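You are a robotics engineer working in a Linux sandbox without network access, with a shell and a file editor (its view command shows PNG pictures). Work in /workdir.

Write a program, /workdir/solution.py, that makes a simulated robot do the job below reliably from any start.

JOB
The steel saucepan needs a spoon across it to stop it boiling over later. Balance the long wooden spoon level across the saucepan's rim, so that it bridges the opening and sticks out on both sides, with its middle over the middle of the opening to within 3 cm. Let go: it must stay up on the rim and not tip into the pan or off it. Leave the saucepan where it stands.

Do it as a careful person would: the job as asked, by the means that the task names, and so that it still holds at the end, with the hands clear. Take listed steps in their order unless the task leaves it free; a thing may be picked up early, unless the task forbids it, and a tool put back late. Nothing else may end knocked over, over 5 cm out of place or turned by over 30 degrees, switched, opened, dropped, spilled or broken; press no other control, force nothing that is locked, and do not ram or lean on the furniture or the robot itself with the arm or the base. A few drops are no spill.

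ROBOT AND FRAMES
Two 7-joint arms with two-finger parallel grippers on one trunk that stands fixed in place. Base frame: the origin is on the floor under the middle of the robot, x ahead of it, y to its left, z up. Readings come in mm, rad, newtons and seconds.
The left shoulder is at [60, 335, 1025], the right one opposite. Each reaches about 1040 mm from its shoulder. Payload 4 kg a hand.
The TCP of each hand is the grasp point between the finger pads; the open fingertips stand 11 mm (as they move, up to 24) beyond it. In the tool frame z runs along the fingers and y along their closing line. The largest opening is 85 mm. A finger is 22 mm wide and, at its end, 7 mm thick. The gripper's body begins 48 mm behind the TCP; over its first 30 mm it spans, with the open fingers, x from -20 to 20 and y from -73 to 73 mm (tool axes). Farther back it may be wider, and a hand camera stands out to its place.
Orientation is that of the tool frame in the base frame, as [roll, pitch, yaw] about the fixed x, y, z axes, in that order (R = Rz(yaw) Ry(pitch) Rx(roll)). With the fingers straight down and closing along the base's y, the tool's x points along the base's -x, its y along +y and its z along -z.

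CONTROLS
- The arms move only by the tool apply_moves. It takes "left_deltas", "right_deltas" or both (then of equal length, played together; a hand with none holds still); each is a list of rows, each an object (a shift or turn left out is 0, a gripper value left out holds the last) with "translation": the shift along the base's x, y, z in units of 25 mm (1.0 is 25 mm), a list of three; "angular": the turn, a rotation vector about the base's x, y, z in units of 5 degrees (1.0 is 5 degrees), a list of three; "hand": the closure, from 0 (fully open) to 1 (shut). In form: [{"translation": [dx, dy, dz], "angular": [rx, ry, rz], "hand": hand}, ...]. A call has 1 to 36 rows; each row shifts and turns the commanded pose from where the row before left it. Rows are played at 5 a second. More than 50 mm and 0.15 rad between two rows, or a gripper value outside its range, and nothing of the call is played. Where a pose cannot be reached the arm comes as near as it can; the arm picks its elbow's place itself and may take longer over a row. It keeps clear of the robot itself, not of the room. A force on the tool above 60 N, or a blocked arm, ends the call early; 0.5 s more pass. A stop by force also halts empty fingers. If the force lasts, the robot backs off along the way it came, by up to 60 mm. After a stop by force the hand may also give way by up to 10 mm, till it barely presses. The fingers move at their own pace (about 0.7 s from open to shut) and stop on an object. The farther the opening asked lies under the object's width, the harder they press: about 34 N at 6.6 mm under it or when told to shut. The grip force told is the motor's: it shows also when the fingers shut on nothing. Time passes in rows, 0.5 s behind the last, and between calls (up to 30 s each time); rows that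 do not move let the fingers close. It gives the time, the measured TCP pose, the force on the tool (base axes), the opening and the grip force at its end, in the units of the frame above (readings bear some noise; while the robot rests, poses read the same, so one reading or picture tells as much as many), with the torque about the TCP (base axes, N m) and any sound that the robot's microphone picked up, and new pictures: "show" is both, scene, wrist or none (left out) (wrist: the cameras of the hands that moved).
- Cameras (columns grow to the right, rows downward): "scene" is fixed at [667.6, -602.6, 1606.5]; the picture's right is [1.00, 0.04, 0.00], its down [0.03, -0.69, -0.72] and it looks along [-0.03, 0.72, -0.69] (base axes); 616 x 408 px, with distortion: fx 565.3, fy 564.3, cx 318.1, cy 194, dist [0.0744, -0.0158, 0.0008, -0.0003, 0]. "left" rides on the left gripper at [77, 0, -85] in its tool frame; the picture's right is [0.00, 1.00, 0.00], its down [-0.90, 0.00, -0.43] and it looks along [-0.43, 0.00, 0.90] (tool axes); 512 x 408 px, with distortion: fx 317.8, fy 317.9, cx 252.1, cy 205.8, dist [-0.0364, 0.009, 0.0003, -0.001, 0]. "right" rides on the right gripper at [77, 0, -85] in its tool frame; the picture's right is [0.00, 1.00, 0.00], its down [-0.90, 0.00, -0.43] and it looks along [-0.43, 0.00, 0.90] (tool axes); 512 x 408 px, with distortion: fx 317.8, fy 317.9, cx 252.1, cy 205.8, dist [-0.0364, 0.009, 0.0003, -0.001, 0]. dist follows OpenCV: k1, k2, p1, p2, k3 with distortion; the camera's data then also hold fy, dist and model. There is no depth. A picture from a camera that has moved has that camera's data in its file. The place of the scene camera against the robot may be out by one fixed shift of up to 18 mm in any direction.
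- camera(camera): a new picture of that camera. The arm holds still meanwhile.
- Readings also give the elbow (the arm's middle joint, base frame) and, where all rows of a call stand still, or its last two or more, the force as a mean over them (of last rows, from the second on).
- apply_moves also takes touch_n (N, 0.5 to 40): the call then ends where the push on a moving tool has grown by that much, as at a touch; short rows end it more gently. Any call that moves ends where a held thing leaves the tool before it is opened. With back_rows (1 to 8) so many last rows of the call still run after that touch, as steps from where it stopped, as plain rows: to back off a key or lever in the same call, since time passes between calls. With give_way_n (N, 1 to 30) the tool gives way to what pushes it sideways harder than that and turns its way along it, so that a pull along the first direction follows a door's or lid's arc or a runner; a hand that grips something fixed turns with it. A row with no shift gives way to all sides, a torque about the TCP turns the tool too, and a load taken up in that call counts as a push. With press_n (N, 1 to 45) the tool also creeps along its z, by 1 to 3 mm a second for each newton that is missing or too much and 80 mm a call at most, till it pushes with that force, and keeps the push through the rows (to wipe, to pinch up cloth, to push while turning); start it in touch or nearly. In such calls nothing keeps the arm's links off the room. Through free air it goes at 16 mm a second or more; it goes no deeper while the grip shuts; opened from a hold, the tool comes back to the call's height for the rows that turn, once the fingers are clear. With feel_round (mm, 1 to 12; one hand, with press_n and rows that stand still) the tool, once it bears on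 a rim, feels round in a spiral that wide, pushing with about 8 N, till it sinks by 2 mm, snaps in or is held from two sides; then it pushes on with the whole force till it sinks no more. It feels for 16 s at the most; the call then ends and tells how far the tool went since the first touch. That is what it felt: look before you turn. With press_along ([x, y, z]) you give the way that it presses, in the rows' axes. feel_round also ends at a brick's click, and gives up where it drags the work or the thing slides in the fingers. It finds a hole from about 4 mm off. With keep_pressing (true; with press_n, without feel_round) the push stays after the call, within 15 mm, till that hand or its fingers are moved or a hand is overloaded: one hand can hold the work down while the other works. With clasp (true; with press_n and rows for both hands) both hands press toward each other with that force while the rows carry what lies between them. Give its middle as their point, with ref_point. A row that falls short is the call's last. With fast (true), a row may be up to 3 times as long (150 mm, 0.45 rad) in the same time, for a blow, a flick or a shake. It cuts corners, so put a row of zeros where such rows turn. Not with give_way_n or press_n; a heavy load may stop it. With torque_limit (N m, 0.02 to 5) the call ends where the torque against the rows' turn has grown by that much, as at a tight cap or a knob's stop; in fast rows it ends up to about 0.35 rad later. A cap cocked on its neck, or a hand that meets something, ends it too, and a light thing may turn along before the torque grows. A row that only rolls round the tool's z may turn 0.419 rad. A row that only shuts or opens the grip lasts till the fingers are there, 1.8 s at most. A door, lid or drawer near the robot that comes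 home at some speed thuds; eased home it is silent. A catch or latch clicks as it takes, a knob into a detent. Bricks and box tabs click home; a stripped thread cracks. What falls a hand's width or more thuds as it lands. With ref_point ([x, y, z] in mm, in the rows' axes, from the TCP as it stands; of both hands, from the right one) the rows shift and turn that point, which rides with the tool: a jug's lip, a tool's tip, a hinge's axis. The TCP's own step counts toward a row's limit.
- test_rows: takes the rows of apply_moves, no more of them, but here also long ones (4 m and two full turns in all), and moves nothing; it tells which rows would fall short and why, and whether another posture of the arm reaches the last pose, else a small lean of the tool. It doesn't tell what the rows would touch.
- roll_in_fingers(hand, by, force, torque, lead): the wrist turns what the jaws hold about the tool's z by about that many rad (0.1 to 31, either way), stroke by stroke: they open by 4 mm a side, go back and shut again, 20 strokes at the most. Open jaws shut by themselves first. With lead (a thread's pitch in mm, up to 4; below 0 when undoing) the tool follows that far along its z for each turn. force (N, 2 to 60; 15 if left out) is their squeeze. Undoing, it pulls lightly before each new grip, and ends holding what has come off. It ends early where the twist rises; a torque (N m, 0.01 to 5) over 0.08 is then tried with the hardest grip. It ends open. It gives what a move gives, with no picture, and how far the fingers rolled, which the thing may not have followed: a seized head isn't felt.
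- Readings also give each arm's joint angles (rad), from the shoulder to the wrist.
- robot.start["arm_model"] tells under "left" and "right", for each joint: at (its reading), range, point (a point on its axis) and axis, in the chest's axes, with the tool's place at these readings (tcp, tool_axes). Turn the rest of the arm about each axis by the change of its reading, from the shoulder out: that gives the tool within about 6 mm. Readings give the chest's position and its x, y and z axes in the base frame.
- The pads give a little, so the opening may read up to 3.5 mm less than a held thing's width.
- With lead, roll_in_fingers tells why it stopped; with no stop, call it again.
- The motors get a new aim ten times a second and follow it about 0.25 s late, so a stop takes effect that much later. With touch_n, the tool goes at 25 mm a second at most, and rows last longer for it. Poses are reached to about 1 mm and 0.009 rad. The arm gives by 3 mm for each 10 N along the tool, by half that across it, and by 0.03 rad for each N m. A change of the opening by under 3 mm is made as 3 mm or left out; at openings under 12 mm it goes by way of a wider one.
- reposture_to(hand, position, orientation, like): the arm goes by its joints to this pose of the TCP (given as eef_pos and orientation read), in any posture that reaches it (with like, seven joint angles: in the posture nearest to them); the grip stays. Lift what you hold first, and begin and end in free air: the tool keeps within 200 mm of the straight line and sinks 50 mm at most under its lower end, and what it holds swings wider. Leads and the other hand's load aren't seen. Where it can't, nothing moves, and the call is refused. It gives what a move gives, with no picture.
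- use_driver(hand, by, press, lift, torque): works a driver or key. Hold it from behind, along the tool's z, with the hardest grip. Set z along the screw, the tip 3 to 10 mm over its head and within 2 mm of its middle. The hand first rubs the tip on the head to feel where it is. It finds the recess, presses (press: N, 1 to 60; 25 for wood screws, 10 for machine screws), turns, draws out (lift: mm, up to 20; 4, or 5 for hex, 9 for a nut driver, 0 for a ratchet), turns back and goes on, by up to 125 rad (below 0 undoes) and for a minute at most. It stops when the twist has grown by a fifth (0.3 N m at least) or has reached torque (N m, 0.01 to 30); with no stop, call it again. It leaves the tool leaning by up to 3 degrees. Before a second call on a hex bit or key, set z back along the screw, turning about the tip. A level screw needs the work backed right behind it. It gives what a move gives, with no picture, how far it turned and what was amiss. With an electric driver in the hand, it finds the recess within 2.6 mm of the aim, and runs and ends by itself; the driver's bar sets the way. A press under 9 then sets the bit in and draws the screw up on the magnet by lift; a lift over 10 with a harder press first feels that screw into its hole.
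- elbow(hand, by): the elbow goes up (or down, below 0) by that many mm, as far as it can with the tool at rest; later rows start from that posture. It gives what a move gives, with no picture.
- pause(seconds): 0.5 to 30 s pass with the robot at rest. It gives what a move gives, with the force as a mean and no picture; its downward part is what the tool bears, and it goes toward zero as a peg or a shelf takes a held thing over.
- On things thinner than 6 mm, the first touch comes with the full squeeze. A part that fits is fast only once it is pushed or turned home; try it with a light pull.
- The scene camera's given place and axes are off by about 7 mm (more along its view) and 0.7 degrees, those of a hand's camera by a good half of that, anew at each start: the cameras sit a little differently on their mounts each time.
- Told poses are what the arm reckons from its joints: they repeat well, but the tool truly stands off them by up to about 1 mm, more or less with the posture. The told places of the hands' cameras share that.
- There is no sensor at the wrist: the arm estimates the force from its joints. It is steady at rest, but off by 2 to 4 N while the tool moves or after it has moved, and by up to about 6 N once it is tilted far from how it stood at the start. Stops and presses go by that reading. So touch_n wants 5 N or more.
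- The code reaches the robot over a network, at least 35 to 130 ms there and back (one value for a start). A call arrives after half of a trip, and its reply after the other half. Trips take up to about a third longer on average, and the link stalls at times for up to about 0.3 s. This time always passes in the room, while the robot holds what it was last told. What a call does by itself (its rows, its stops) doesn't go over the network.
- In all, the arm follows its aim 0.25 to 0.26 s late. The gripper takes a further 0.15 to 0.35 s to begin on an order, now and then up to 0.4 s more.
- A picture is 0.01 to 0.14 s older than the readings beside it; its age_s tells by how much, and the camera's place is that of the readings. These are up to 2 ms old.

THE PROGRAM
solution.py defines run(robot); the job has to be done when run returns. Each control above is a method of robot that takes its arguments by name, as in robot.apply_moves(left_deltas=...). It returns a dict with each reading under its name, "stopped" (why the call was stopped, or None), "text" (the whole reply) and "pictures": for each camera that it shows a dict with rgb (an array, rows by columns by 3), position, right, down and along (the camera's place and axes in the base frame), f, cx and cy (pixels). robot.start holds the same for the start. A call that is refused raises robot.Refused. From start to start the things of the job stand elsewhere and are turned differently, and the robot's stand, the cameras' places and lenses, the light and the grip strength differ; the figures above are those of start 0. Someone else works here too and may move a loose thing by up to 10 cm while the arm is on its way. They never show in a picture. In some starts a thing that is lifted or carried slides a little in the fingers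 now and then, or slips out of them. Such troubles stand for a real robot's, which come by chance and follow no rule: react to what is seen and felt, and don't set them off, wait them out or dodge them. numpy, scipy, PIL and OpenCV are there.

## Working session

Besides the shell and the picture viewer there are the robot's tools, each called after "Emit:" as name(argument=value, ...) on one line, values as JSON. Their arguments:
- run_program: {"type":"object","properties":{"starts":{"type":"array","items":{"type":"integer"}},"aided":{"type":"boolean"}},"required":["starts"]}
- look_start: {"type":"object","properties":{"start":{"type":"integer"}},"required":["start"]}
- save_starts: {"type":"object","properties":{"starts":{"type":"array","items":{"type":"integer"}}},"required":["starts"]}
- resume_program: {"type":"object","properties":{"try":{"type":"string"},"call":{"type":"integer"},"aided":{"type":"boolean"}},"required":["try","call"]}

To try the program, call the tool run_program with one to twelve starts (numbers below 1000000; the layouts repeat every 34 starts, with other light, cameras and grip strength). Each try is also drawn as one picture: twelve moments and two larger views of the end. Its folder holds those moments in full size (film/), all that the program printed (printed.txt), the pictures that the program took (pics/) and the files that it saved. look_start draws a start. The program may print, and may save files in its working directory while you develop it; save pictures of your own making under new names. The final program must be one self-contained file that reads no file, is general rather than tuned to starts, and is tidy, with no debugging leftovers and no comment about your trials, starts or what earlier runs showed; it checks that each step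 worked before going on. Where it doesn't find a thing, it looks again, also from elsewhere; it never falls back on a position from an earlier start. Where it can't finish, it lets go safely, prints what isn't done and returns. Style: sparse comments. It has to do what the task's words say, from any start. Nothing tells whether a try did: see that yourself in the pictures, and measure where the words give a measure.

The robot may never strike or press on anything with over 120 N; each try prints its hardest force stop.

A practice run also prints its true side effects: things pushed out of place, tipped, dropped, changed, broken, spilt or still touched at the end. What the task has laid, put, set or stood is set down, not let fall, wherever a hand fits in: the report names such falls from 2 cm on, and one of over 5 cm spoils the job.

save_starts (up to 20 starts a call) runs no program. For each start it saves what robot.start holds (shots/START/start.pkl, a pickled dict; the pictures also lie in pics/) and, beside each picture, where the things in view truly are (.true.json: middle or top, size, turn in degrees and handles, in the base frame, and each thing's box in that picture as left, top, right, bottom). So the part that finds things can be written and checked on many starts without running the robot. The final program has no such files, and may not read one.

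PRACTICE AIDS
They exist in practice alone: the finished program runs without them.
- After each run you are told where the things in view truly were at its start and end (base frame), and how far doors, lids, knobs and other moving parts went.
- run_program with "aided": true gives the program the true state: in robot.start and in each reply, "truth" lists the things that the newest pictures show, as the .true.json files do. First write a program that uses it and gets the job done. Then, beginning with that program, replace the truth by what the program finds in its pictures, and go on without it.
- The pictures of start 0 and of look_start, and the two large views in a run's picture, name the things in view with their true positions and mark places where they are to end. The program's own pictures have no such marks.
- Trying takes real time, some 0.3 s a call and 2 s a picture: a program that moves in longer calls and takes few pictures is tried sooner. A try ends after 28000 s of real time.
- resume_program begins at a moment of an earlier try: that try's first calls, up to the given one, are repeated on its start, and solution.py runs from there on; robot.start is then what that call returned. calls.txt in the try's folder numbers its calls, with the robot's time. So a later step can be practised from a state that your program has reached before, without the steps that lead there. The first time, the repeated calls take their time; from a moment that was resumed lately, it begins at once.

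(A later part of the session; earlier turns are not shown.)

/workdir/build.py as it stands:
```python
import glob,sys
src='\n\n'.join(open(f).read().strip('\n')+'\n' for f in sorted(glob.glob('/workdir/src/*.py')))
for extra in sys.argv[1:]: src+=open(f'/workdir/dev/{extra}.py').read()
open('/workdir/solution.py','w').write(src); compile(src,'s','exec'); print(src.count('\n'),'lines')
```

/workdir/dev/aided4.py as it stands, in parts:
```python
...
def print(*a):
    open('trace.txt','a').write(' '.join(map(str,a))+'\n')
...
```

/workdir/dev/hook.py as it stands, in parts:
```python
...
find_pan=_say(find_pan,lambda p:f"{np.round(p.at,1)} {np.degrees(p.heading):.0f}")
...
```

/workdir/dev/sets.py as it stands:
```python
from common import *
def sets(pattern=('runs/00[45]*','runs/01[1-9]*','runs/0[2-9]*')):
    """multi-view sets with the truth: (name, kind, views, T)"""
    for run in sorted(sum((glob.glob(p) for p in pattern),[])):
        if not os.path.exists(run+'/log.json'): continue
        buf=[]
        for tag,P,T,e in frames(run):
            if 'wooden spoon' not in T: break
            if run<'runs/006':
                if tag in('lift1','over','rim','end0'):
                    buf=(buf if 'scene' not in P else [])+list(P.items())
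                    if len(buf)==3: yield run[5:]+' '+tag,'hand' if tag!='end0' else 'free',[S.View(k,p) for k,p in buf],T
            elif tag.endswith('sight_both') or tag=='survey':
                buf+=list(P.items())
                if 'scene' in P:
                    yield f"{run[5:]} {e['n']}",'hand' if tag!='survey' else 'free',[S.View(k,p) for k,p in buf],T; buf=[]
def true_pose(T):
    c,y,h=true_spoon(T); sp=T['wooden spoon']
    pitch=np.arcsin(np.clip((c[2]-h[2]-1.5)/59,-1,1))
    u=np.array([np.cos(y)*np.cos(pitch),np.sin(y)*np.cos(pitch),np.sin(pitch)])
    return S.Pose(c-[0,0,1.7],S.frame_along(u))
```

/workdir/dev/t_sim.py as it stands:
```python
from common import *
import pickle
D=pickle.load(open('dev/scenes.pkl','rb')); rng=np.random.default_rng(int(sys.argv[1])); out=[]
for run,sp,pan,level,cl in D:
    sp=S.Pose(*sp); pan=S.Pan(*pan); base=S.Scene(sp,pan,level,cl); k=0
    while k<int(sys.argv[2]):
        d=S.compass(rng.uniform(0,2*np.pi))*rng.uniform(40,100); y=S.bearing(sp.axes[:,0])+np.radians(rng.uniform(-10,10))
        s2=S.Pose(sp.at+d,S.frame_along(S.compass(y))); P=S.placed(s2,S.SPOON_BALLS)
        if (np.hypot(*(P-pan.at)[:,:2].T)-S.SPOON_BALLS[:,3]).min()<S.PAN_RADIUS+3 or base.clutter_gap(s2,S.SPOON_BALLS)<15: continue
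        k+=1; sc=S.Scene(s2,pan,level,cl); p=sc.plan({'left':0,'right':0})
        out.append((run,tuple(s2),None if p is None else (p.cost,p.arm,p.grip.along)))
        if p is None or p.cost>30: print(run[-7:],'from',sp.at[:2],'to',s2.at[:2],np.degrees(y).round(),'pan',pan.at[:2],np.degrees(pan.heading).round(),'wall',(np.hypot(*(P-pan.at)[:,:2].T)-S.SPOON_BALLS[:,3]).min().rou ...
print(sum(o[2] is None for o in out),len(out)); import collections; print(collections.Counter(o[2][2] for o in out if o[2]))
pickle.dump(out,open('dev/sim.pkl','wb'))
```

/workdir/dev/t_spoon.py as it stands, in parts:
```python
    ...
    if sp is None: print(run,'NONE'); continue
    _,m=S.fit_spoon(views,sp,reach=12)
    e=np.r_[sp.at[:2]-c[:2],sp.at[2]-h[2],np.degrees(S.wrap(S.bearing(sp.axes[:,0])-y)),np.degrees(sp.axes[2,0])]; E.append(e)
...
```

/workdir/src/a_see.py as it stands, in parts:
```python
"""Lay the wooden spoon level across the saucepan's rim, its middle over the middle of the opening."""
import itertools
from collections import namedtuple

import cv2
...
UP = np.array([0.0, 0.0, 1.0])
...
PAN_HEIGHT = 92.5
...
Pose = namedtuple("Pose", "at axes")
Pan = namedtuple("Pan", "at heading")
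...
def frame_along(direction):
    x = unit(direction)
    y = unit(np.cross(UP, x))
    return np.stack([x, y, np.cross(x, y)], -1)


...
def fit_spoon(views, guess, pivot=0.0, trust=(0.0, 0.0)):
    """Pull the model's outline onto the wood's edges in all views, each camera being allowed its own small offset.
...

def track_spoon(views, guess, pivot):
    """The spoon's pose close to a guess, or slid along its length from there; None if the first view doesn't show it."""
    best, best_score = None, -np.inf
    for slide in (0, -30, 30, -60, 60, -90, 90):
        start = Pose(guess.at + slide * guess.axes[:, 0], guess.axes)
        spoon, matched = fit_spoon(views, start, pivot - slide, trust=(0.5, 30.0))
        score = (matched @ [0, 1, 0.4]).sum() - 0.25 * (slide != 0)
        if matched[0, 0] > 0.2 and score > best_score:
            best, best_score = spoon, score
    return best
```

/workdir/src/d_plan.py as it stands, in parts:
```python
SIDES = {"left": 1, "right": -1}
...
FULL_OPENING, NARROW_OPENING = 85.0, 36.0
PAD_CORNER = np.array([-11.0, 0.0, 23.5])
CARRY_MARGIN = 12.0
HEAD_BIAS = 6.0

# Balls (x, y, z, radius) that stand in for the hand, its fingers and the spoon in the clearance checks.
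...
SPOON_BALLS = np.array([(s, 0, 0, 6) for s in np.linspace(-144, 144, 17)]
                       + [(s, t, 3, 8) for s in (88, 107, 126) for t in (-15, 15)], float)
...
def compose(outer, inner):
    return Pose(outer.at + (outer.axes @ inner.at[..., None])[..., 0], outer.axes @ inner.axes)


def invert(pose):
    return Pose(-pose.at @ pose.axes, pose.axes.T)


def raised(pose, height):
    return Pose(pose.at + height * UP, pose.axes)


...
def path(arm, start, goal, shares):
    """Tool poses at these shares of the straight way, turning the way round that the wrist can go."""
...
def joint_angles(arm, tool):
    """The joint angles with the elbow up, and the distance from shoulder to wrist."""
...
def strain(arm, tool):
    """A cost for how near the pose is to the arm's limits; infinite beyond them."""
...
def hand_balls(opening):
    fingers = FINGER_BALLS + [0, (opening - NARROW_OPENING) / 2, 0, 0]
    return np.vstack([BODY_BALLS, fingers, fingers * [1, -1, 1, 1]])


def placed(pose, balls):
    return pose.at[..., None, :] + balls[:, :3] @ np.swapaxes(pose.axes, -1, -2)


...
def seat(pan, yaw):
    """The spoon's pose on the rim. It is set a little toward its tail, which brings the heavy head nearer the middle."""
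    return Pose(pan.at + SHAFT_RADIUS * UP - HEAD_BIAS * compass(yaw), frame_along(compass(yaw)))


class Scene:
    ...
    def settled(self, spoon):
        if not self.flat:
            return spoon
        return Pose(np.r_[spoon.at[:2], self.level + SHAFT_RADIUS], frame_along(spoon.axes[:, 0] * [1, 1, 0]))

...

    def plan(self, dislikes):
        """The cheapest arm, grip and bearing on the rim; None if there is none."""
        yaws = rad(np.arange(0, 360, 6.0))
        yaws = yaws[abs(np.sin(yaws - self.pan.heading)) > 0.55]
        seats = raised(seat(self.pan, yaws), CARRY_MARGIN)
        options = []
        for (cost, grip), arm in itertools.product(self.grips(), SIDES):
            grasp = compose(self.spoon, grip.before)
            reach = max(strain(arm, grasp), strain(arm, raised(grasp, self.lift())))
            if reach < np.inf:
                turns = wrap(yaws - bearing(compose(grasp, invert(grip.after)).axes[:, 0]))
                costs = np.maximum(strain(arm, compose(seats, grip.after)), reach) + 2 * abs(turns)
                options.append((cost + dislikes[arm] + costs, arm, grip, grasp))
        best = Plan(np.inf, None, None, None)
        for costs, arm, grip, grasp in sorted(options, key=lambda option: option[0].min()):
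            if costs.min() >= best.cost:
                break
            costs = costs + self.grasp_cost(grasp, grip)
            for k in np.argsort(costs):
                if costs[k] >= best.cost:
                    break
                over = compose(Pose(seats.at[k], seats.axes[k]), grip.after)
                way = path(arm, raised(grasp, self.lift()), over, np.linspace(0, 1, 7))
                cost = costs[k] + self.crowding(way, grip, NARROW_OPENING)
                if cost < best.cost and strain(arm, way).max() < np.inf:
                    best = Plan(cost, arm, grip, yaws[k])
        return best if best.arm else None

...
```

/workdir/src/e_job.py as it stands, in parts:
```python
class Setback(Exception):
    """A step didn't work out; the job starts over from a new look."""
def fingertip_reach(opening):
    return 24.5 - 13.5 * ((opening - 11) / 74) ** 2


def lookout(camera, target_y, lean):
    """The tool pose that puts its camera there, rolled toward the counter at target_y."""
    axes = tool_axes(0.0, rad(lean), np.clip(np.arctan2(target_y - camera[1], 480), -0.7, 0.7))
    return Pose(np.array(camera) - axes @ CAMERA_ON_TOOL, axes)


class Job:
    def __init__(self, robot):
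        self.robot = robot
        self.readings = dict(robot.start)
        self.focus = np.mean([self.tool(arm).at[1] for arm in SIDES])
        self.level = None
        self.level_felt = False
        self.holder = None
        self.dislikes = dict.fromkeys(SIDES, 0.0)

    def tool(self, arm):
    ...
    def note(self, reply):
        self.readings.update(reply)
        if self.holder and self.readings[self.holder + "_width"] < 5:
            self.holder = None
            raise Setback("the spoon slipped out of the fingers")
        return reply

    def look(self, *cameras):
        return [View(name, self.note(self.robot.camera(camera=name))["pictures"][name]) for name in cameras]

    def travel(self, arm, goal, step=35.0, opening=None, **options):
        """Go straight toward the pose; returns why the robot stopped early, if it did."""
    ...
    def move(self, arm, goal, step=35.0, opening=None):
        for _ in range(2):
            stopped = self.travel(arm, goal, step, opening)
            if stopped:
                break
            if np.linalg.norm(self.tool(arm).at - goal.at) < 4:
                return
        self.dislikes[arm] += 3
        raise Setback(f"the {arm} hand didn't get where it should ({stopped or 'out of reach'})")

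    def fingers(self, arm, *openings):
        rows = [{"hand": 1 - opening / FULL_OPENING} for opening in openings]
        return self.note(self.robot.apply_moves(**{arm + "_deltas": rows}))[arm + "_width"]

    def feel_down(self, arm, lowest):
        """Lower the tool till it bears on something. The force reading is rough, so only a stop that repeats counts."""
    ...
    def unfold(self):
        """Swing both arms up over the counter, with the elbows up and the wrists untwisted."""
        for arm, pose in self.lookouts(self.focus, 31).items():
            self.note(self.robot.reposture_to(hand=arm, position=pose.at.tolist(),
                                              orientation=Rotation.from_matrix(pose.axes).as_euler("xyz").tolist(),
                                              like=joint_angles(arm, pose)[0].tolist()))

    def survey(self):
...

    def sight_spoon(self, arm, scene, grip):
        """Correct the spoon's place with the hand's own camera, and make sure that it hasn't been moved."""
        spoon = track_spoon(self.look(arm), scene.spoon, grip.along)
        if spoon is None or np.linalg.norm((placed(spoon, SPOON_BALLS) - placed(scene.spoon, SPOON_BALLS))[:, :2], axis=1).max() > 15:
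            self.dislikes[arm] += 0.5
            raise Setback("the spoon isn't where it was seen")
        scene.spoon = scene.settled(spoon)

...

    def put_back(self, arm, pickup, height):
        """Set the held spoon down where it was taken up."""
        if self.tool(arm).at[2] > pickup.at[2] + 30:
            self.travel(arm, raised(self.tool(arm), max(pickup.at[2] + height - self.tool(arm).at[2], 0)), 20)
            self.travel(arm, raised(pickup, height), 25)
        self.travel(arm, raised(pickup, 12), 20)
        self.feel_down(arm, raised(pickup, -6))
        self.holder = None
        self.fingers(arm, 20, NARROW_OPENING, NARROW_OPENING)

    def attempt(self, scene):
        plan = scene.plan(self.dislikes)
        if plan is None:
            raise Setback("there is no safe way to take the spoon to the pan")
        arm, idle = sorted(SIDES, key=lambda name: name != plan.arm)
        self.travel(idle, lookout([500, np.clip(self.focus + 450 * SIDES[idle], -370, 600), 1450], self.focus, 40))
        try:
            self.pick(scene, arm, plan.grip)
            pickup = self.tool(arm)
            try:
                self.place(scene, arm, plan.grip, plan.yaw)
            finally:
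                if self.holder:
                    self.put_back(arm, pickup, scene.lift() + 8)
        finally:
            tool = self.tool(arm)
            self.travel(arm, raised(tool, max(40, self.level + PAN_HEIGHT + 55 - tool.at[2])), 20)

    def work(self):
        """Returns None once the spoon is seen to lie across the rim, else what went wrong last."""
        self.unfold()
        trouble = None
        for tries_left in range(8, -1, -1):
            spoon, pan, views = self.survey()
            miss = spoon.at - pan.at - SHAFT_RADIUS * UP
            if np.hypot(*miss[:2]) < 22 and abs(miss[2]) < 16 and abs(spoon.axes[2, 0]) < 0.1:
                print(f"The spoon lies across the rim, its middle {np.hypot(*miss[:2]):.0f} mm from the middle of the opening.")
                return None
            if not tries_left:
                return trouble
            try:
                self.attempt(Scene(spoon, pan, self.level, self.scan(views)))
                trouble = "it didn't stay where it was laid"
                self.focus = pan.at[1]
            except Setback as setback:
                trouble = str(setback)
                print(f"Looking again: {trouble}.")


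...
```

```bash
cd /workdir; python - <<'E'
s=open('src/a_see.py').read()
s=s.replace("import itertools\nfrom collections import namedtuple\n","import contextlib\nimport itertools\nfrom collections import namedtuple\n")
a=s.index("def track_spoon")
s=s[:a]+'''def track_spoon(views, guess, pivot):
    """The spoon's pose at a guess, or slid along or swung about the pivot from there; None if the first view doesn't show it."""
    changes = [(slide, 0) for slide in (0, -30, 30, -60, 60, -90, 90)] + [(0, swing) for swing in (-10, 10, 20, 32, 45)]
    best, best_score = None, -np.inf
    for slide, swing in changes:
        axes = guess.axes @ Rotation.from_euler("y", swing, degrees=True).as_matrix()
        start = Pose(guess.at + pivot * guess.axes[:, 0] + (slide - pivot) * axes[:, 0], axes)
        spoon, matched = fit_spoon(views, start, pivot - slide, trust=(0.5, 30.0))
        score = (matched @ [0.3, 1, 0.4]).sum() - 0.25 * bool(slide or swing)
        if matched[0, 0] > 0.2 and score > best_score:
            best, best_score = spoon, score
    return best
'''
open('src/a_see.py','w').write(s)

s=open('src/d_plan.py').read()
s=s.replace("CARRY_MARGIN = 12.0\nHEAD_BIAS = 6.0\n",'''CARRY_MARGIN = 16.0
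HEAD_BIAS = 6.0
# The shaft isn't quite round, so pinching it rolls the spoon a little.
PINCH_ROLL = Pose(np.zeros(3), Rotation.from_euler("x", -4, degrees=True).as_matrix())
''')
s=s.replace('''    def plan(self, dislikes):
        """The cheapest arm, grip and bearing on the rim; None if there is none."""''','''    def plan(self, failures):
        """The cheapest arm, grip and bearing on the rim, shunning those that have failed; None if there is none."""''')
s=s.replace('''                options.append((cost + dislikes[arm] + costs, arm, grip, grasp))''','''                cost += sum(1 + 2 * (failed.grip.along == grip.along) for failed in failures if failed.arm == arm)
                options.append((cost + costs, arm, grip, grasp))''')
open('src/d_plan.py','w').write(s)

s=open('src/e_job.py').read()
s=s.replace("        self.dislikes = dict.fromkeys(SIDES, 0.0)\n","        self.failures = []\n").replace("        self.dislikes[arm] += 3\n","")
s=s.replace('''            self.note(self.robot.reposture_to(hand=arm, position=pose.at.tolist(),
                                              orientation=Rotation.from_matrix(pose.axes).as_euler("xyz").tolist(),
                                              like=joint_angles(arm, pose)[0].tolist()))
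''','''            with contextlib.suppress(self.robot.Refused):
                self.note(self.robot.reposture_to(hand=arm, position=pose.at.tolist(),
                                                  orientation=Rotation.from_matrix(pose.axes).as_euler("xyz").tolist(),
                                                  like=joint_angles(arm, pose)[0].tolist()))
''')
a=s.index("    def sight_spoon"); b=s.index("    def put_back")
s=s[:a]+'''    def sight(self, arm, spoon, pan, pivot):
        """Look again at the spoon by this hand (None if it isn't there) and at the pan, which the arm may hide."""
        views = self.look(arm, *(name for name in (*SIDES, "scene") if name != arm))
        seen = find_pan(views, self.level)
        return track_spoon(views, spoon, pivot), seen if seen and np.linalg.norm(seen.at - pan.at) < 130 else pan

    def confirm(self, scene, arm, grip):
        """Correct the spoon's place from close by, and make sure that nothing has been moved."""
        spoon, pan = self.sight(arm, scene.spoon, scene.pan, grip.along)
        if spoon is None or np.linalg.norm((placed(spoon, SPOON_BALLS) - placed(scene.spoon, SPOON_BALLS))[:, :2], axis=1).max() > 15:
            raise Setback("the spoon isn't where it was seen")
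        if np.linalg.norm(pan.at - scene.pan.at) > 20:
            raise Setback("the pan isn't where it was seen")
        scene.spoon = scene.settled(spoon)

    def pick(self, scene, arm, grip):
        def grasp(height):
            return raised(compose(scene.spoon, grip.before), height)

        for height, step in ((scene.lift() + 10, 35), (45, 25)):
            self.move(arm, grasp(height), step, grip.opening)
            self.confirm(scene, arm, grip)
        if scene.flat:
            self.move(arm, grasp(14), 20)
            if not self.feel_down(arm, grasp(-18)):
                raise Setback("the fingertips didn't find the counter")
            sink = (fingertip_reach(NARROW_OPENING) - fingertip_reach(grip.opening)) * abs(grasp(0).axes[2, 2])
            if sink > 0.5:
                self.move(arm, raised(self.tool(arm), sink))
        else:
            self.move(arm, grasp(0), 10)
        tool = self.tool(arm)
        self.confirm(scene, arm, grip)
        if np.linalg.norm((grasp(0).at - tool.at)[:2]) > 8:
            raise Setback("the spoon isn't between the fingers")
        if not 7 < self.fingers(arm, *np.arange(grip.opening - 4.5, 8, -4.5), 0, 0) < 17:
            self.fingers(arm, grip.opening + 10)
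            raise Setback("the fingers didn't close on the shaft")
        self.holder = arm
        if scene.flat and not self.level_felt:
            self.level, self.level_felt = (tool.at + tool.axes @ PAD_CORNER)[2], True
            scene.pan = Pan(np.r_[scene.pan.at[:2], self.level + PAN_HEIGHT], scene.pan.heading)

    def lift(self, scene, arm, grip, yaw):
        """Raise the spoon above the rim, after taking it toward the pan low over the counter for as long as there is room."""
        tool = self.tool(arm)
        if scene.flat:
            self.move(arm, raised(tool, 22), 11)
            goal = raised(compose(seat(scene.pan, yaw), grip.after), 22 - PAN_HEIGHT)
            way = path(arm, self.tool(arm), goal, np.linspace(0, 1, 21))
            things = ((way, hand_balls(NARROW_OPENING)), (compose(way, invert(grip.after)), SPOON_BALLS))
            room = np.min([gap(*thing) for gap in (scene.pan_gap, scene.clutter_gap) for thing in things], 0)
            last = np.argmax((room < 60) | (strain(arm, way) == np.inf)) - 1
            if last > 0:
                self.move(arm, Pose(way.at[last], way.axes[last]), 25)
        self.move(arm, raised(self.tool(arm), tool.at[2] + scene.lift() - self.tool(arm).at[2]), 20)

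    def place(self, pan, arm, grip, yaw):
        """Level the spoon, centre it over the pan and lower it, and let go once it is seen to rest on the rim."""
        held = compose(invert(grip.after), PINCH_ROLL)
        # Pressed down by its tail, the spoon would be levered up over the rim before the touch is felt.
        depth = 12 if abs(grip.along) < 70 else 1
        for _ in range(8):
            tool = self.tool(arm)
            spoon, pan = self.sight(arm, compose(tool, held), pan, grip.along)
            if spoon is None:
                raise Setback("the spoon isn't seen in the hand")
            if abs(np.sin(yaw - pan.heading)) < 0.4:
                raise Setback("the pan's handle is in the way")
            held, goal = compose(invert(tool), spoon), seat(pan, yaw)
            aside, above = np.linalg.norm((spoon.at - goal.at)[:2]), spoon.at[2] - goal.at[2]
            if aside < 10 and abs(above) < 6 and abs(spoon.axes[2, 0]) < 0.06:
                self.holder = None
                self.fingers(arm, 16, 22, 28, 34, 34)
                return
            levelled = Pose(spoon.at - above * UP, frame_along(spoon.axes[:, 0] * [1, 1, 0]))
            for pose, step in ((levelled, 10), (goal, 25)):
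                self.move(arm, raised(compose(pose, invert(held)), CARRY_MARGIN), step)
            if aside < 20:
                self.feel_down(arm, raised(compose(goal, invert(held)), -depth))
        raise Setback("the spoon didn't come to rest on the rim")

'''+s[b:]
a=s.index("    def attempt"); b=s.index("    def work")
s=s[:a]+'''    def attempt(self, scene):
        plan = scene.plan(self.failures)
        if plan is None:
            raise Setback("there is no safe way to take the spoon to the pan")
        self.failures.append(plan)
        arm, idle = sorted(SIDES, key=lambda name: name != plan.arm)
        self.travel(idle, lookout([500, np.clip(self.focus + 450 * SIDES[idle], -370, 600), 1450], self.focus, 40))
        try:
            self.pick(scene, arm, plan.grip)
            pickup = self.tool(arm)
            try:
                self.lift(scene, arm, plan.grip, plan.yaw)
                self.place(scene.pan, arm, plan.grip, plan.yaw)
            finally:
                if self.holder:
                    self.put_back(arm, pickup, scene.lift() + 8)
        finally:
            tool = self.tool(arm)
            self.travel(arm, raised(tool, max(40, self.level + PAN_HEIGHT + 55 - tool.at[2])), 20)

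'''+s[b:]
open('src/e_job.py','w').write(s)
E
sed -i "s/sc.plan({'left':0,'right':0})/sc.plan([])/" dev/t_plan.py dev/t_sim.py
sed -i "s/    _,m=S.fit_spoon(views,sp,reach=12)/    _,m=S.fit_spoon(views,sp)/" dev/t_spoon.py
sed -i "s/tag.endswith('sight_both') or/tag.endswith(('sight_both','place\/sight')) or/" dev/sets.py
python dev/t_spoon.py | tail -3; python build.py hook
```

```text
runs/010_start66 [ 3.5  2.3 -5.6  0.1 -1.1] 0.3 [1.  1.  1.  1.  1.  1.  1.  1.  1.  0.8 1.  0.  1.  1.  1. ]
runs/010_start67 [ 3.6  0.8 -1.3  0.1 -0.1] 0.3 [1.  1.  1.  1.  1.  1.  0.9 1.  0.  0.6 1.  0.  1.  1.  1. ]
[ 1.8  0.3  0.   0.  -0.1] [1.8 2.5 3.1 0.2 0.9] [4.7 6.5 7.3 0.5 2.9]
783 lines
```

Emit:
run_program(starts=[15,12,5,22,2,27], aided=true)

```text
start 15: the program ran to its end; ended at 73 s after 61 calls; force stops 0; side effects: none; picture: runs/012_start15/film.png
truly, at the start (base frame, mm): wooden spoon middle [818.0, 16.0, 922.0], turned -90.0 degrees; saucepan middle [692.0, -266.0, 963.0], turned -175.0 degrees
truly, at the end (base frame, mm): wooden spoon middle [770.0, -256.0, 1014.0], turned -54.0 degrees; saucepan middle [692.0, -266.0, 963.0], turned -175.0 degrees
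truly, parts that move: spray bottle trigger turns from 0 (shut) to 20 (open) degrees: -0 at the start, -0 to -0 on the way, -0 at the end; towel drawer slides from 0 (shut) to 400 (open) mm: 0 at the start, 0 to 0 on the way, 0 at the end; tap lever turns from 0 (shut) to 40 (open) degrees: -0 at the start, -0 to -0 on the way, -0 at the end
The spoon lies across the rim, its middle 4 mm from the middle of the opening.

start 12: the program ran to its end; ended at 68 s after 58 calls; force stops 0; side effects: none; picture: runs/012_start12/film.png
truly, at the start (base frame, mm): wooden spoon middle [750.0, 75.0, 922.0], turned -45.0 degrees; saucepan middle [742.0, 283.0, 963.0], turned 135.0 degrees
truly, at the end (base frame, mm): wooden spoon middle [796.0, 224.0, 1014.0], turned -12.0 degrees; saucepan middle [742.0, 283.0, 963.0], turned 135.0 degrees; spray bottle trigger middle [894.0, 501.0, 1139.0], turned to -0.0 degrees (shut 0.0, open 20.0); tap spout middle [542.0, 847.0, 1186.0], turned to 0.0 degrees (shut 0.0, open 60.0); dish soap middle [805.0, 593.0, 1026.0], turned -45.0 degrees
truly, parts that move: spray bottle trigger turns from 0 (shut) to 20 (open) degrees: -0 at the start, -0 to -0 on the way, -0 at the end; towel drawer slides from 0 (shut) to 400 (open) mm: 0 at the start, 0 to 0 on the way, 0 at the end; tap spout turns from 0 (shut) to 60 (open) degrees: 0 at the start, 0 to 0 on the way, 0 at the end
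The spoon lies across the rim, its middle 6 mm from the middle of the opening.

start 5: the program ran to its end; ended at 101 s after 88 calls; force stops 0; side effects: none; picture: runs/012_start5/film.png
truly, at the start (base frame, mm): wooden spoon middle [625.0, -360.0, 922.0], turned -90.0 degrees; saucepan middle [843.0, -316.0, 963.0], turned 0.0 degrees
truly, at the end (base frame, mm): wooden spoon middle [765.0, -308.0, 1014.0], turned -132.0 degrees; saucepan middle [843.0, -316.0, 963.0], turned 0.0 degrees
truly, parts that move: towel drawer slides from 0 (shut) to 400 (open) mm: 0 at the start, 0 to 0 on the way, 0 at the end
Looking again: the spoon isn't between the fingers.
The spoon lies across the rim, its middle 9 mm from the middle of the opening.

start 22: the program ran to its end; ended at 203 s after 173 calls; force stops 0; side effects: none; picture: runs/012_start22/film.png
truly, at the start (base frame, mm): wooden spoon middle [789.0, -5.0, 923.0], turned -90.0 degrees; saucepan middle [843.0, -285.0, 963.0], turned 0.0 degrees
truly, at the end (base frame, mm): wooden spoon middle [755.0, -282.0, 1014.0], turned -42.0 degrees; saucepan middle [843.0, -285.0, 963.0], turned 0.0 degrees
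truly, parts that move: spray bottle trigger turns from 0 (shut) to 20 (open) degrees: -0 at the start, -0 to -0 on the way, -0 at the end; towel drawer slides from 0 (shut) to 400 (open) mm: 0 at the start, 0 to 0 on the way, 0 at the end; tap lever turns from 0 (shut) to 40 (open) degrees: -0 at the start, -0 to -0 on the way, -0 at the end; tap spout turns from 0 (shut) to 60 (open) degrees: 0 at the start, 0 to 0 on the way, 0 at the end
Looking again: the spoon slipped out of the fingers.
Looking again: the spoon slipped out of the fingers.
Looking again: the pan's handle is in the way.
The spoon lies across the rim, its middle 4 mm from the middle of the opening.

start 2: the program ran to its end; ended at 76 s after 60 calls; force stops 0; side effects: none; picture: runs/012_start2/film.png
truly, at the start (base frame, mm): wooden spoon middle [592.0, -31.0, 923.0], turned -90.0 degrees; saucepan middle [604.0, -339.0, 963.0], turned -179.0 degrees; cereal bowl middle [546.0, -550.0, 948.0], turned 180.0 degrees
truly, at the end (base frame, mm): wooden spoon middle [679.0, -334.0, 1014.0], turned -48.0 degrees; saucepan middle [604.0, -339.0, 963.0], turned -179.0 degrees; spray bottle trigger middle [865.0, -78.0, 1139.0], turned to -0.0 degrees (shut 0.0, open 20.0); cereal bowl middle [546.0, -550.0, 948.0], turned 180.0 degrees
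truly, parts that move: spray bottle trigger turns from 0 (shut) to 20 (open) degrees: -0 at the start, -0 to -0 on the way, -0 at the end; towel drawer slides from 0 (shut) to 400 (open) mm: 0 at the start, 0 to 0 on the way, 0 at the end
The spoon lies across the rim, its middle 5 mm from the middle of the opening.

start 27: the program ran to its end; ended at 72 s after 59 calls; force stops 0; side effects: none; picture: runs/012_start27/film.png
truly, at the start (base frame, mm): wooden spoon middle [668.0, -174.0, 922.0], turned -90.0 degrees; saucepan middle [893.0, -235.0, 963.0], turned 0.0 degrees
truly, at the end (base frame, mm): wooden spoon middle [803.0, -230.0, 1014.0], turned -48.0 degrees; saucepan middle [893.0, -235.0, 963.0], turned 0.0 degrees
truly, parts that move: towel drawer slides from 0 (shut) to 400 (open) mm: 0 at the start, 0 to 0 on the way, 0 at the end; spray bottle trigger turns from 0 (shut) to 20 (open) degrees: -0 at the start, -0 to -0 on the way, -0 at the end
The spoon lies across the rim, its middle 8 mm from the middle of the opening.
```

```bash
cd /workdir; cat > dev/brief.py <<'E'
import sys,re
for run in sys.argv[1:]:
    print('==',run); last=None
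    for l in open(run+'/trace.txt'):
        l=l.rstrip()
        if ' cam ' in l:
            if 'cam scene' not in l: continue
            l=re.sub(r'None |cam scene spoon|\.0| h \[.*','',l)
        elif re.match(r'\d+ [\d.]+ (survey|scan|unfold)',l): continue
        else: l=re.sub(r'stopped in row (\d+) \(\w+ hand\): ',r'STOP\1 ',l)[:150]
        print(l)
E
python dev/brief.py runs/012_start22 runs/012_start5
```

```text
== runs/012_start22
0 0.0
11 survey  [789, -5, 923] yaw -90 tilt 1 [913, 933]
      find_spoon [790.2  -3.8 922.3] yaw -89.6 pitch -1.1
      find_pan [ 759.2 -279.7 1009.1] 0
      plan cost 14.1 left s -20 face 24 lean 52 yaw -42
16 28.7  right [494.7, -320.3, 1347.3] w 85.3 F [-1.3, 0.1, 1.1] j [-0.1, -0.1, 0.2, 1.3, -0.5, 1.4, 0.1]
17 31.7 pick/move left [785.9, 26.7, 1057.5] w 45.1 F [1.6, -0.3, 0.1] j [0.0, 0.9, -0.3, 0.9, -0.6, 1.0, 1.3]
20 pick/confirm/sight  [789, -5, 923] yaw -90 tilt 1 [913, 933]
      find_pan [ 761.3 -283.9 1009.1] 358
      track_spoon [793.6  -3.4 922. ] yaw -89.7 pitch -1.4
21 34.2 pick/move left [788.2, 28.4, 984.3] w 45.1 F [0.8, -1.6, 0.4] j [-0.0, 0.9, -0.3, 1.0, -0.7, 0.8, 1.4]
24 pick/confirm/sight  [789, -5, 923] yaw -90 tilt 1 [913, 933]
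      find_pan [ 760.  -286.2 1009.1] 358
      track_spoon [793.4  -2.9 921.8] yaw -89.6 pitch -1.0
25 36.3 pick/move left [788.5, 26.6, 954.5] w 45.1 F [2.0, 0.3, 1.7] j [-0.0, 1.0, -0.3, 1.0, -0.7, 0.8, 1.4]
26 39.7 pick/feel_down left [788.5, 28.2, 935.1] w 45.1 F [2.5, 0.4, 1.9] j [-0.0, 1.0, -0.4, 1.0, -0.7, 0.7, 1.5] STOP14 the force on the tool change
27 41.1 pick/feel_down left [788.9, 28.3, 935.0] w 45.1 F [1.9, -1.1, 1.7] j [-0.0, 1.0, -0.4, 1.0, -0.7, 0.7, 1.5] STOP4 the force on the tool change
28 42.1 pick/move left [788.1, 28.6, 935.4] w 45.1 F [1.8, -1.4, -0.4] j [-0.0, 1.0, -0.4, 1.0, -0.7, 0.7, 1.5]
31 pick/confirm/sight  [789, -5, 923] yaw -90 tilt 1 [913, 933]
      find_pan [ 760.  -286.2 1009.1] 358
      track_spoon [793.4  -2.4 921.7] yaw -89.6 pitch -0.9
32 47.2 pick/fingers left [788.9, 28.3, 936.7] w 11.6 F [2.2, 1.3, 2.7] j [-0.0, 1.0, -0.4, 1.0, -0.7, 0.7, 1.5]
33 48.5 lift/move left [787.8, 28.1, 957.7] w 11.6 F [3.1, 0.2, -0.6] j [-0.0, 1.0, -0.4, 1.0, -0.7, 0.8, 1.4]
34 49.5 lift/move left [785.8, 14.9, 957.8] w 11.6 F [2.9, 0.5, -0.3] j [0.0, 1.0, -0.3, 1.0, -0.7, 0.7, 1.4]
35 51.0 lift/move left [785.5, 14.0, 1041.1] w 0.0 F [2.9, 0.0, -1.3] j [0.0, 0.9, -0.3, 0.9, -0.6, 0.9, 1.2] STOP5 the held thing left the tool; the 
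36 52.2  left [785.6, 13.6, 1080.7] w 0.0 F [1.3, -1.3, -1.1] j [0.1, 0.9, -0.3, 0.8, -0.6, 1.0, 1.2]
45 survey  [793, -10, 923] yaw -64 tilt 1 [913, 933]
      find_spoon [793.7  -8.1 922.9] yaw -63.8 pitch -1.7
      find_pan [ 760.5 -281.5 1004.8] 0
      plan cost 6.1 left s -40 face 0 lean 52 yaw -54
50 65.9  right [496.3, -321.8, 1347.0] w 85.3 F [-1.0, 0.1, 1.9] j [-0.1, -0.1, 0.2, 1.3, -0.5, 1.4, 0.1]
51 69.1 pick/move left [771.2, 37.3, 1054.9] w 36.5 F [2.2, -0.3, -0.7] j [-0.1, 0.8, -0.4, 1.0, -0.5, 0.9, 1.2]
54 pick/confirm/sight  [793, -10, 923] yaw -64 tilt 1 [913, 933]
      find_pan [ 763.4 -282.4 1004.8] 358
      track_spoon [799.9  -9.1 917.4] yaw -64.0 pitch -1.8
55 71.6 pick/move left [777.5, 39.4, 980.4] w 36.5 F [2.8, -1.3, -0.7] j [-0.1, 0.9, -0.5, 1.1, -0.5, 0.7, 1.3]
58 pick/confirm/sight  [793, -10, 923] yaw -64 tilt 1 [913, 933]
      find_pan [ 763.6 -284.  1004.8] 358
      track_spoon [798.3 -10.  917.9] yaw -64.1 pitch -1.4
59 73.8 pick/move left [775.1, 35.7, 948.4] w 36.5 F [1.4, -1.4, 1.0] j [-0.1, 1.0, -0.5, 1.1, -0.6, 0.7, 1.4]
60 76.6 pick/feel_down left [775.0, 36.3, 935.8] w 36.5 F [0.7, -0.7, 1.4] j [-0.1, 1.0, -0.5, 1.1, -0.6, 0.6, 1.4] STOP11 the force on the tool chang
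61 78.1 pick/feel_down left [775.0, 36.4, 935.8] w 36.5 F [1.3, -0.5, 1.8] j [-0.1, 1.0, -0.5, 1.1, -0.6, 0.6, 1.4] STOP4 the force on the tool change
64 pick/confirm/sight  [793, -10, 923] yaw -64 tilt 1 [913, 933]
      find_pan [ 763.6 -284.  1004.8] 358
      track_spoon [798.6  -9.4 917.7] yaw -64.1 pitch -0.9
65 82.9 pick/fingers left [775.4, 37.3, 936.5] w 11.6 F [2.9, 0.9, 3.2] j [-0.1, 1.0, -0.5, 1.1, -0.6, 0.6, 1.4]
66 84.1 lift/move left [775.1, 36.6, 957.6] w 11.6 F [1.9, -0.3, -1.4] j [-0.1, 1.0, -0.5, 1.1, -0.5, 0.7, 1.4]
67 85.7 lift/move left [775.1, 36.8, 1045.4] w 0.0 F [1.3, -0.5, -0.6] j [-0.1, 0.9, -0.5, 1.0, -0.5, 0.8, 1.2] STOP5 the held thing left the tool; th
68 86.9  left [775.3, 37.0, 1085.7] w 0.0 F [2.0, -0.6, 0.6] j [-0.0, 0.8, -0.4, 0.9, -0.5, 0.9, 1.1]
77 survey  [788, 18, 923] yaw -66 tilt 1 [913, 933]
      find_spoon [788.8  19.2 923.1] yaw -64.9 pitch -1.8
      find_pan [ 760.5 -281.1 1004.8] 0
      plan cost 7.1 left s -55 face 0 lean 52 yaw -60
82 100.7  right [496.4, -317.9, 1346.9] w 85.3 F [-1.0, -0.5, 1.5] j [-0.1, -0.1, 0.3, 1.3, -0.5, 1.4, 0.1]
83 104.2 pick/move left [761.1, 79.3, 1053.4] w 35.6 F [1.2, 0.8, 0.4] j [-0.2, 0.8, -0.5, 1.0, -0.5, 0.9, 1.3]
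86 pick/confirm/sight  [788, 18, 923] yaw -66 tilt 1 [913, 933]
      find_pan [ 761.8 -283.8 1004.8] 358
      track_spoon [794.6  17.4 917.2] yaw -65.3 pitch -1.7
87 106.6 pick/move left [766.5, 77.8, 981.8] w 35.6 F [2.1, -0.1, 0.5] j [-0.2, 0.9, -0.5, 1.1, -0.6, 0.8, 1.4]
90 pick/confirm/sight  [788, 18, 923] yaw -66 tilt 1 [913, 933]
      find_pan [ 761.8 -283.8 1004.8] 358
      track_spoon [793.8  18.1 917.5] yaw -65.2 pitch -1.3
91 108.9 pick/move left [765.7, 79.7, 948.9] w 35.6 F [2.5, -0.8, 0.4] j [-0.2, 1.0, -0.5, 1.2, -0.6, 0.7, 1.5]
92 111.5 pick/feel_down left [766.3, 78.4, 935.8] w 35.6 F [1.8, -1.1, 0.8] j [-0.2, 1.0, -0.5, 1.2, -0.6, 0.7, 1.5] STOP10 the force on the tool chan
93 113.0 pick/feel_down left [766.3, 78.5, 935.7] w 35.6 F [1.9, 0.5, 1.3] j [-0.2, 1.0, -0.5, 1.2, -0.6, 0.7, 1.5] STOP4 the force on the tool change
96 pick/confirm/sight  [788, 18, 923] yaw -66 tilt 1 [913, 933]
      find_pan [ 761.8 -283.8 1004.8] 358
      track_spoon [793.6  18.9 917.2] yaw -65.4 pitch -1.2
97 117.7 pick/fingers left [765.8, 78.2, 936.6] w 11.9 F [1.6, 0.2, 3.1] j [-0.2, 1.0, -0.5, 1.2, -0.6, 0.7, 1.5]
98 118.9 lift/move left [766.5, 79.0, 957.9] w 11.9 F [1.6, -1.0, 0.2] j [-0.2, 0.9, -0.5, 1.2, -0.6, 0.7, 1.5]
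99 119.9 lift/move left [762.1, 49.3, 957.6] w 11.9 F [2.1, -0.5, 0.4] j [-0.1, 0.9, -0.5, 1.2, -0.6, 0.7, 1.4]
100 121.5 lift/move left [761.3, 48.9, 1045.0] w 11.9 F [1.7, -0.3, -0.9] j [-0.1, 0.8, -0.5, 1.0, -0.5, 0.8, 1.3]
103 place/sight  [789, -9, 1031] yaw -65 tilt 2 [1020, 1042]
      find_pan [ 762.2 -283.3 1004.8] 358
      track_spoon [ 794.6   -7.8 1026.7] yaw -64.5 pitch -1.2
104 123.8 place/move left [759.9, 49.1, 1042.8] w 11.9 F [2.5, -2.0, -0.4] j [-0.1, 0.8, -0.5, 1.1, -0.5, 0.7, 1.3]
105 126.8 place/move left [721.4, -224.5, 1043.0] w 11.9 F [2.7, 0.4, -0.5] j [0.5, 0.9, -0.2, 0.9, -0.4, 0.5, 0.8]
108 place/sight  [755, -281, 1030] yaw -60 tilt 3 [1020, 1040]
      find_pan [ 761.9 -282.7 1004.8] 112
      track_spoon [ 761.1 -282.2 1026. ] yaw -60.2 pitch -0.3
109 128.9 put_back left [721.1, -224.6, 1052.6] w 11.9 F [3.2, 0.7, -0.9] j [0.5, 0.9, -0.2, 0.9, -0.4, 0.5, 0.8]
110 132.1 put_back left [765.6, 78.3, 1052.6] w 11.9 F [3.0, -1.8, -0.1] j [-0.2, 0.8, -0.5, 1.0, -0.5, 0.9, 1.3]
111 133.9 put_back left [766.0, 78.6, 948.2] w 11.9 F [1.8, 0.3, 0.8] j [-0.2, 1.0, -0.5, 1.2, -0.6, 0.7, 1.5]
112 136.3 put_back/feel_down left [766.5, 77.7, 936.8] w 11.9 F [1.9, -0.8, 1.7] j [-0.2, 1.0, -0.5, 1.2, -0.6, 0.7, 1.5] STOP9 the force on the tool 
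113 137.8 put_back/feel_down left [765.5, 77.9, 936.7] w 11.9 F [2.2, -0.1, 3.0] j [-0.2, 1.0, -0.5, 1.2, -0.6, 0.7, 1.5] STOP4 the force on the tool 
114 139.6 put_back/fingers left [765.4, 78.0, 936.5] w 36.5 F [2.5, -0.7, 2.4] j [-0.2, 1.0, -0.5, 1.2, -0.6, 0.7, 1.5]
115 141.6  left [765.3, 77.8, 1060.2] w 36.5 F [1.5, 0.2, -0.7] j [-0.1, 0.8, -0.4, 1.0, -0.6, 0.9, 1.3]
124 survey  [793, 19, 923] yaw -65 tilt 1 [913, 933]
      find_spoon [793.9  20.6 923. ] yaw -64.4 pitch -1.8
      find_pan [ 760.  -280.5 1004.8] 0
      plan cost 9.4 left s -20 face 0 lean 52 yaw -42
129 155.1  right [495.5, -318.6, 1347.8] w 85.3 F [-1.2, 1.0, 2.3] j [-0.0, -0.1, 0.3, 1.3, -0.5, 1.4, 0.1]
130 158.6 pick/move left [780.0, 48.8, 1054.6] w 35.9 F [1.8, -0.9, -0.5] j [0.0, 0.8, -0.1, 0.9, -0.8, 1.0, 1.3]
133 pick/confirm/sight  [793, 19, 923] yaw -65 tilt 1 [913, 933]
      find_pan [ 764.  -283.2 1004.8] 358
      track_spoon [798.9  19.1 918.1] yaw -64.7 pitch -1.9
134 161.2 pick/move left [784.8, 47.9, 980.4] w 35.9 F [2.7, 0.2, 1.2] j [0.0, 0.9, -0.2, 1.0, -0.8, 0.9, 1.5]
137 pick/confirm/sight  [793, 19, 923] yaw -65 tilt 1 [913, 933]
      find_pan [ 761.8 -283.8 1004.8] 358
      track_spoon [798.9  19.3 918.2] yaw -64.6 pitch -1.7
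138 163.4 pick/move left [785.7, 48.7, 949.2] w 35.9 F [0.7, -0.4, 1.4] j [0.0, 1.0, -0.2, 1.1, -0.8, 0.8, 1.6]
139 166.3 pick/feel_down left [786.2, 48.5, 935.9] w 35.9 F [2.3, -0.3, 1.7] j [-0.0, 1.0, -0.2, 1.1, -0.9, 0.8, 1.6] STOP11 the force on the tool cha
140 167.9 pick/feel_down left [786.1, 48.5, 936.0] w 35.9 F [2.9, -1.1, 0.4] j [-0.0, 1.0, -0.2, 1.1, -0.9, 0.8, 1.6] STOP5 the force on the tool chan
143 pick/confirm/sight  [793, 19, 923] yaw -65 tilt 1 [913, 933]
      find_pan [ 761.8 -283.8 1004.8] 358
      track_spoon [798.5  19.2 918.4] yaw -64.6 pitch -1.1
144 172.2 pick/fingers left [786.0, 48.7, 936.6] w 11.1 F [2.8, -1.4, 3.2] j [-0.0, 1.0, -0.2, 1.1, -0.9, 0.8, 1.6]
145 173.4 lift/move left [785.5, 48.8, 957.9] w 11.1 F [3.0, -1.2, -1.1] j [0.0, 0.9, -0.2, 1.1, -0.8, 0.8, 1.5]
146 174.4 lift/move left [777.5, 3.6, 957.1] w 11.1 F [1.6, 1.3, -1.3] j [0.1, 0.9, -0.2, 1.1, -0.9, 0.7, 1.5]
147 176.0 lift/move left [777.8, 2.8, 1045.8] w 11.1 F [3.6, -0.2, -0.9] j [0.1, 0.8, -0.2, 1.0, -0.8, 0.8, 1.3]
150 place/sight  [793, -23, 1032] yaw -61 tilt 7 [1019, 1045]
      find_pan [ 762.3 -283.3 1004.8] 358
      track_spoon [ 797.1  -21.4 1028.5] yaw -60.8 pitch -0.9
151 178.2 place/move left [776.1, 2.9, 1043.1] w 11.1 F [2.1, -0.2, 1.4] j [0.1, 0.8, -0.2, 1.1, -0.8, 0.7, 1.4]
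152 181.8 place/move left [731.8, -262.4, 1043.2] w 11.1 F [2.6, -0.1, 0.2] j [0.9, 0.9, 0.4, 0.8, -0.6, 0.5, 0.3]
155 place/sight  [751, -278, 1023] yaw -42 tilt 6 [1002, 1045]
      find_pan [ 761.9 -282.6 1004.8] 358
      track_spoon [ 753.6 -275.3 1024.1] yaw -42.1 pitch -4.4
156 184.0 place/move left [730.5, -262.5, 1043.5] w 11.1 F [2.1, 0.0, 1.2] j [0.9, 0.9, 0.4, 0.9, -0.6, 0.4, 0.4]
157 185.1 place/move left [734.6, -264.3, 1043.4] w 11.1 F [1.4, -1.3, 0.9] j [0.9, 0.9, 0.4, 0.9, -0.6, 0.4, 0.4]
158 188.0 place/feel_down left [734.9, -264.3, 1032.0] w 11.1 F [2.5, 0.0, 1.0] j [0.9, 0.9, 0.4, 0.9, -0.6, 0.3, 0.5] STOP11 the force on the tool ch
159 189.7 place/feel_down left [734.8, -264.3, 1032.0] w 11.1 F [3.1, -1.6, 0.9] j [0.9, 0.9, 0.4, 0.9, -0.6, 0.3, 0.4] STOP5 the force on the tool ch
162 place/sight  [756, -281, 1014] yaw -42 tilt 2 [1005, 1023]
      find_pan [ 761.9 -282.4 1004.8] 358
      track_spoon [ 758.8 -279.1 1014.3] yaw -41.9 pitch -0.3
163 194.0 place/fingers left [734.6, -264.4, 1031.7] w 34.0 F [1.5, -0.4, 1.9] j [0.9, 0.9, 0.4, 0.9, -0.6, 0.4, 0.4]
164 195.3  left [733.9, -265.0, 1070.8] w 34.0 F [2.4, -0.1, 0.6] j [0.9, 0.9, 0.4, 0.8, -0.6, 0.5, 0.4]
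173 survey  [755, -282, 1014] yaw -42 tilt 1 [1005, 1023]
      find_spoon [ 756.9 -279.  1014.2] yaw -42.2 pitch -0.6
      find_pan [ 760.3 -280.4 1004.8] 0
== runs/012_start5
0 0.0
11 survey  [625, -360, 922] yaw -90 tilt 0 [914, 930]
      find_spoon [ 629.4 -361.2  918.3] yaw -89.8 pitch 0.3
      find_pan [ 761.4 -314.  1005.1] 0
      plan cost 5.1 right s 20 face 180 lean 35 yaw -120
16 28.1  left [494.7, 38.2, 1362.3] w 85.1 F [-1.6, -2.6, 0.4] j [0.7, -0.1, 0.2, 1.3, -0.1, 0.9, -0.8]
17 32.1 pick/move right [628.9, -385.3, 1056.6] w 36.3 F [1.2, 0.8, 1.8] j [-0.4, 0.8, -0.1, 0.8, -0.5, 1.8, 1.9]
20 pick/confirm/sight  [625, -360, 922] yaw -90 tilt 0 [914, 930]
      find_pan [ 760.9 -315.  1005.1] 0
      track_spoon [ 627.2 -356.9  919.2] yaw -89.9 pitch 0.0
21 34.3 pick/move right [627.4, -381.7, 983.1] w 36.3 F [2.1, 0.0, 1.1] j [-0.4, 0.8, -0.1, 1.0, -0.5, 1.6, 2.0]
24 pick/confirm/sight  [625, -360, 922] yaw -90 tilt 0 [914, 930]
      find_pan [ 761.3 -318.  1005.1] 0
      track_spoon [ 626.9 -356.9  919.4] yaw -89.9 pitch 0.4
25 36.3 pick/move right [627.8, -381.3, 952.1] w 36.3 F [-0.4, 0.5, 2.3] j [-0.4, 0.8, -0.1, 1.0, -0.5, 1.5, 2.0]
26 38.8 pick/feel_down right [627.1, -381.2, 939.7] w 36.3 F [1.6, 0.6, 1.5] j [-0.4, 0.9, -0.1, 1.1, -0.5, 1.5, 2.0] STOP9 the force on the tool chan
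27 40.1 pick/feel_down right [627.3, -381.2, 939.7] w 36.3 F [1.6, 0.2, 0.7] j [-0.4, 0.9, -0.1, 1.1, -0.5, 1.5, 2.0] STOP4 the force on the tool chan
30 pick/confirm/sight  [625, -360, 922] yaw -90 tilt 0 [914, 930]
      find_pan [ 761.3 -316.2 1005.1] 2
      track_spoon [ 627.  -366.8  917.9] yaw -89.9 pitch 0.4
31 43.3  right [626.6, -381.0, 1059.8] w 36.3 F [1.4, -0.7, 0.9] j [-0.4, 0.8, -0.1, 0.8, -0.5, 1.7, 1.9]
40 survey  [625, -360, 922] yaw -90 tilt 0 [914, 930]
      find_spoon [ 629.3 -362.   918.4] yaw -89.8 pitch 0.3
      find_pan [ 761.9 -315.  1005.1] 0
      plan cost 7.5 right s 40 face 180 lean 25 yaw -132
45 57.2  left [495.8, 36.9, 1362.9] w 85.1 F [-0.9, 0.3, 0.3] j [0.7, -0.1, 0.2, 1.3, -0.1, 1.0, -0.8]
46 61.3 pick/move right [629.1, -402.0, 1057.3] w 36.3 F [0.9, 0.6, 0.7] j [-0.3, 0.8, 0.0, 0.8, -0.4, 1.7, 1.9]
49 pick/confirm/sight  [625, -360, 922] yaw -90 tilt 0 [914, 930]
      find_pan [ 761.2 -317.1 1005.1] 0
      track_spoon [ 627.2 -359.7  917.9] yaw -89.8 pitch 0.5
50 63.7 pick/move right [627.3, -399.4, 983.8] w 36.3 F [0.2, 0.8, 1.8] j [-0.3, 0.8, 0.0, 1.0, -0.4, 1.5, 2.0]
53 pick/confirm/sight  [625, -360, 922] yaw -90 tilt 0 [914, 930]
      find_pan [ 761.4 -317.9 1005.1] 0
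      track_spoon [ 626.9 -357.9  918. ] yaw -89.9 pitch 0.4
54 65.9 pick/move right [626.9, -397.8, 951.9] w 36.3 F [0.4, -1.7, 1.7] j [-0.3, 0.8, 0.0, 1.1, -0.4, 1.4, 2.0]
55 68.4 pick/feel_down right [627.0, -398.0, 939.7] w 36.6 F [-0.7, 1.9, 0.8] j [-0.3, 0.8, 0.0, 1.1, -0.4, 1.4, 2.0] STOP9 the force on the tool chan
56 69.7 pick/feel_down right [627.1, -398.1, 939.7] w 36.6 F [-0.2, 2.1, 0.7] j [-0.3, 0.8, 0.0, 1.1, -0.4, 1.4, 2.0] STOP4 the force on the tool chan
59 pick/confirm/sight  [625, -360, 922] yaw -90 tilt 0 [914, 930]
      find_pan [ 761.4 -317.9 1005.1] 0
      track_spoon [ 627.1 -357.9  918. ] yaw -89.9 pitch 0.3
60 75.5 pick/fingers right [627.1, -398.1, 941.1] w 10.7 F [-1.6, 0.8, 4.2] j [-0.3, 0.8, 0.0, 1.1, -0.4, 1.4, 2.0]
61 76.7 lift/move right [627.2, -398.2, 961.5] w 10.7 F [0.6, -0.7, -1.1] j [-0.3, 0.8, 0.0, 1.0, -0.4, 1.5, 2.0]
62 78.3 lift/move right [627.3, -398.5, 1050.8] w 10.7 F [1.7, 0.6, -0.9] j [-0.3, 0.8, -0.0, 0.8, -0.4, 1.7, 1.9]
65 place/sight  [627, -359, 1032] yaw -90 tilt 4 [1022, 1041]
      find_pan [ 759.1 -315.6 1006.3] 0
      track_spoon [ 629.3 -367.  1030.2] yaw -90.2 pitch 0.7
66 80.3 place/move right [625.4, -398.5, 1048.1] w 10.7 F [-0.5, 1.1, 0.6] j [-0.4, 0.7, -0.0, 0.9, -0.4, 1.6, 2.0]
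67 82.5 place/move right [739.3, -332.1, 1047.1] w 10.7 F [-0.5, 0.0, -0.8] j [-0.1, 0.7, 0.2, 1.0, -0.5, 1.2, 1.2]
70 place/sight  [767, -304, 1029] yaw -132 tilt 1 [1019, 1039]
      find_pan [ 760.9 -315.1 1006.3] 0
      track_spoon [ 766.7 -306.8 1027. ] yaw -131.9 pitch -0.2
71 84.6 place/move right [740.2, -332.6, 1048.9] w 10.7 F [1.1, 0.3, -0.6] j [-0.1, 0.7, 0.2, 0.9, -0.5, 1.3, 1.2]
72 85.4 place/move right [737.3, -335.0, 1047.9] w 10.7 F [0.0, 0.1, -0.2] j [-0.1, 0.7, 0.2, 1.0, -0.5, 1.2, 1.2]
73 88.4 place/feel_down right [737.3, -335.6, 1032.9] w 10.7 F [-0.1, -0.6, 1.8] j [-0.1, 0.7, 0.2, 1.0, -0.5, 1.2, 1.2] STOP11 the force on the tool 
74 89.8 place/feel_down right [737.3, -335.6, 1032.9] w 10.7 F [-0.1, -0.4, 1.7] j [-0.1, 0.7, 0.2, 1.0, -0.5, 1.2, 1.2] STOP4 the force on the tool c
77 place/sight  [765, -308, 1014] yaw -132 tilt 0 [1006, 1023]
      find_pan [ 761.5 -315.6 1006.3] 258
      track_spoon [ 764.6 -311.  1012.2] yaw -132.3 pitch 0.3
78 93.3 place/fingers right [737.2, -336.0, 1032.7] w 34.0 F [0.3, 1.3, 1.9] j [-0.1, 0.7, 0.2, 1.0, -0.5, 1.2, 1.2]
79 94.5  right [737.5, -336.1, 1072.8] w 34.0 F [0.3, 0.9, -0.1] j [-0.1, 0.7, 0.2, 0.9, -0.5, 1.3, 1.1]
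88 survey  [765, -308, 1014] yaw -132 tilt 1 [1006, 1023]
      find_spoon [ 768.5 -309.6 1011. ] yaw -132.0 pitch 0.1
      find_pan [ 761.5 -315.  1006.3] 0
```

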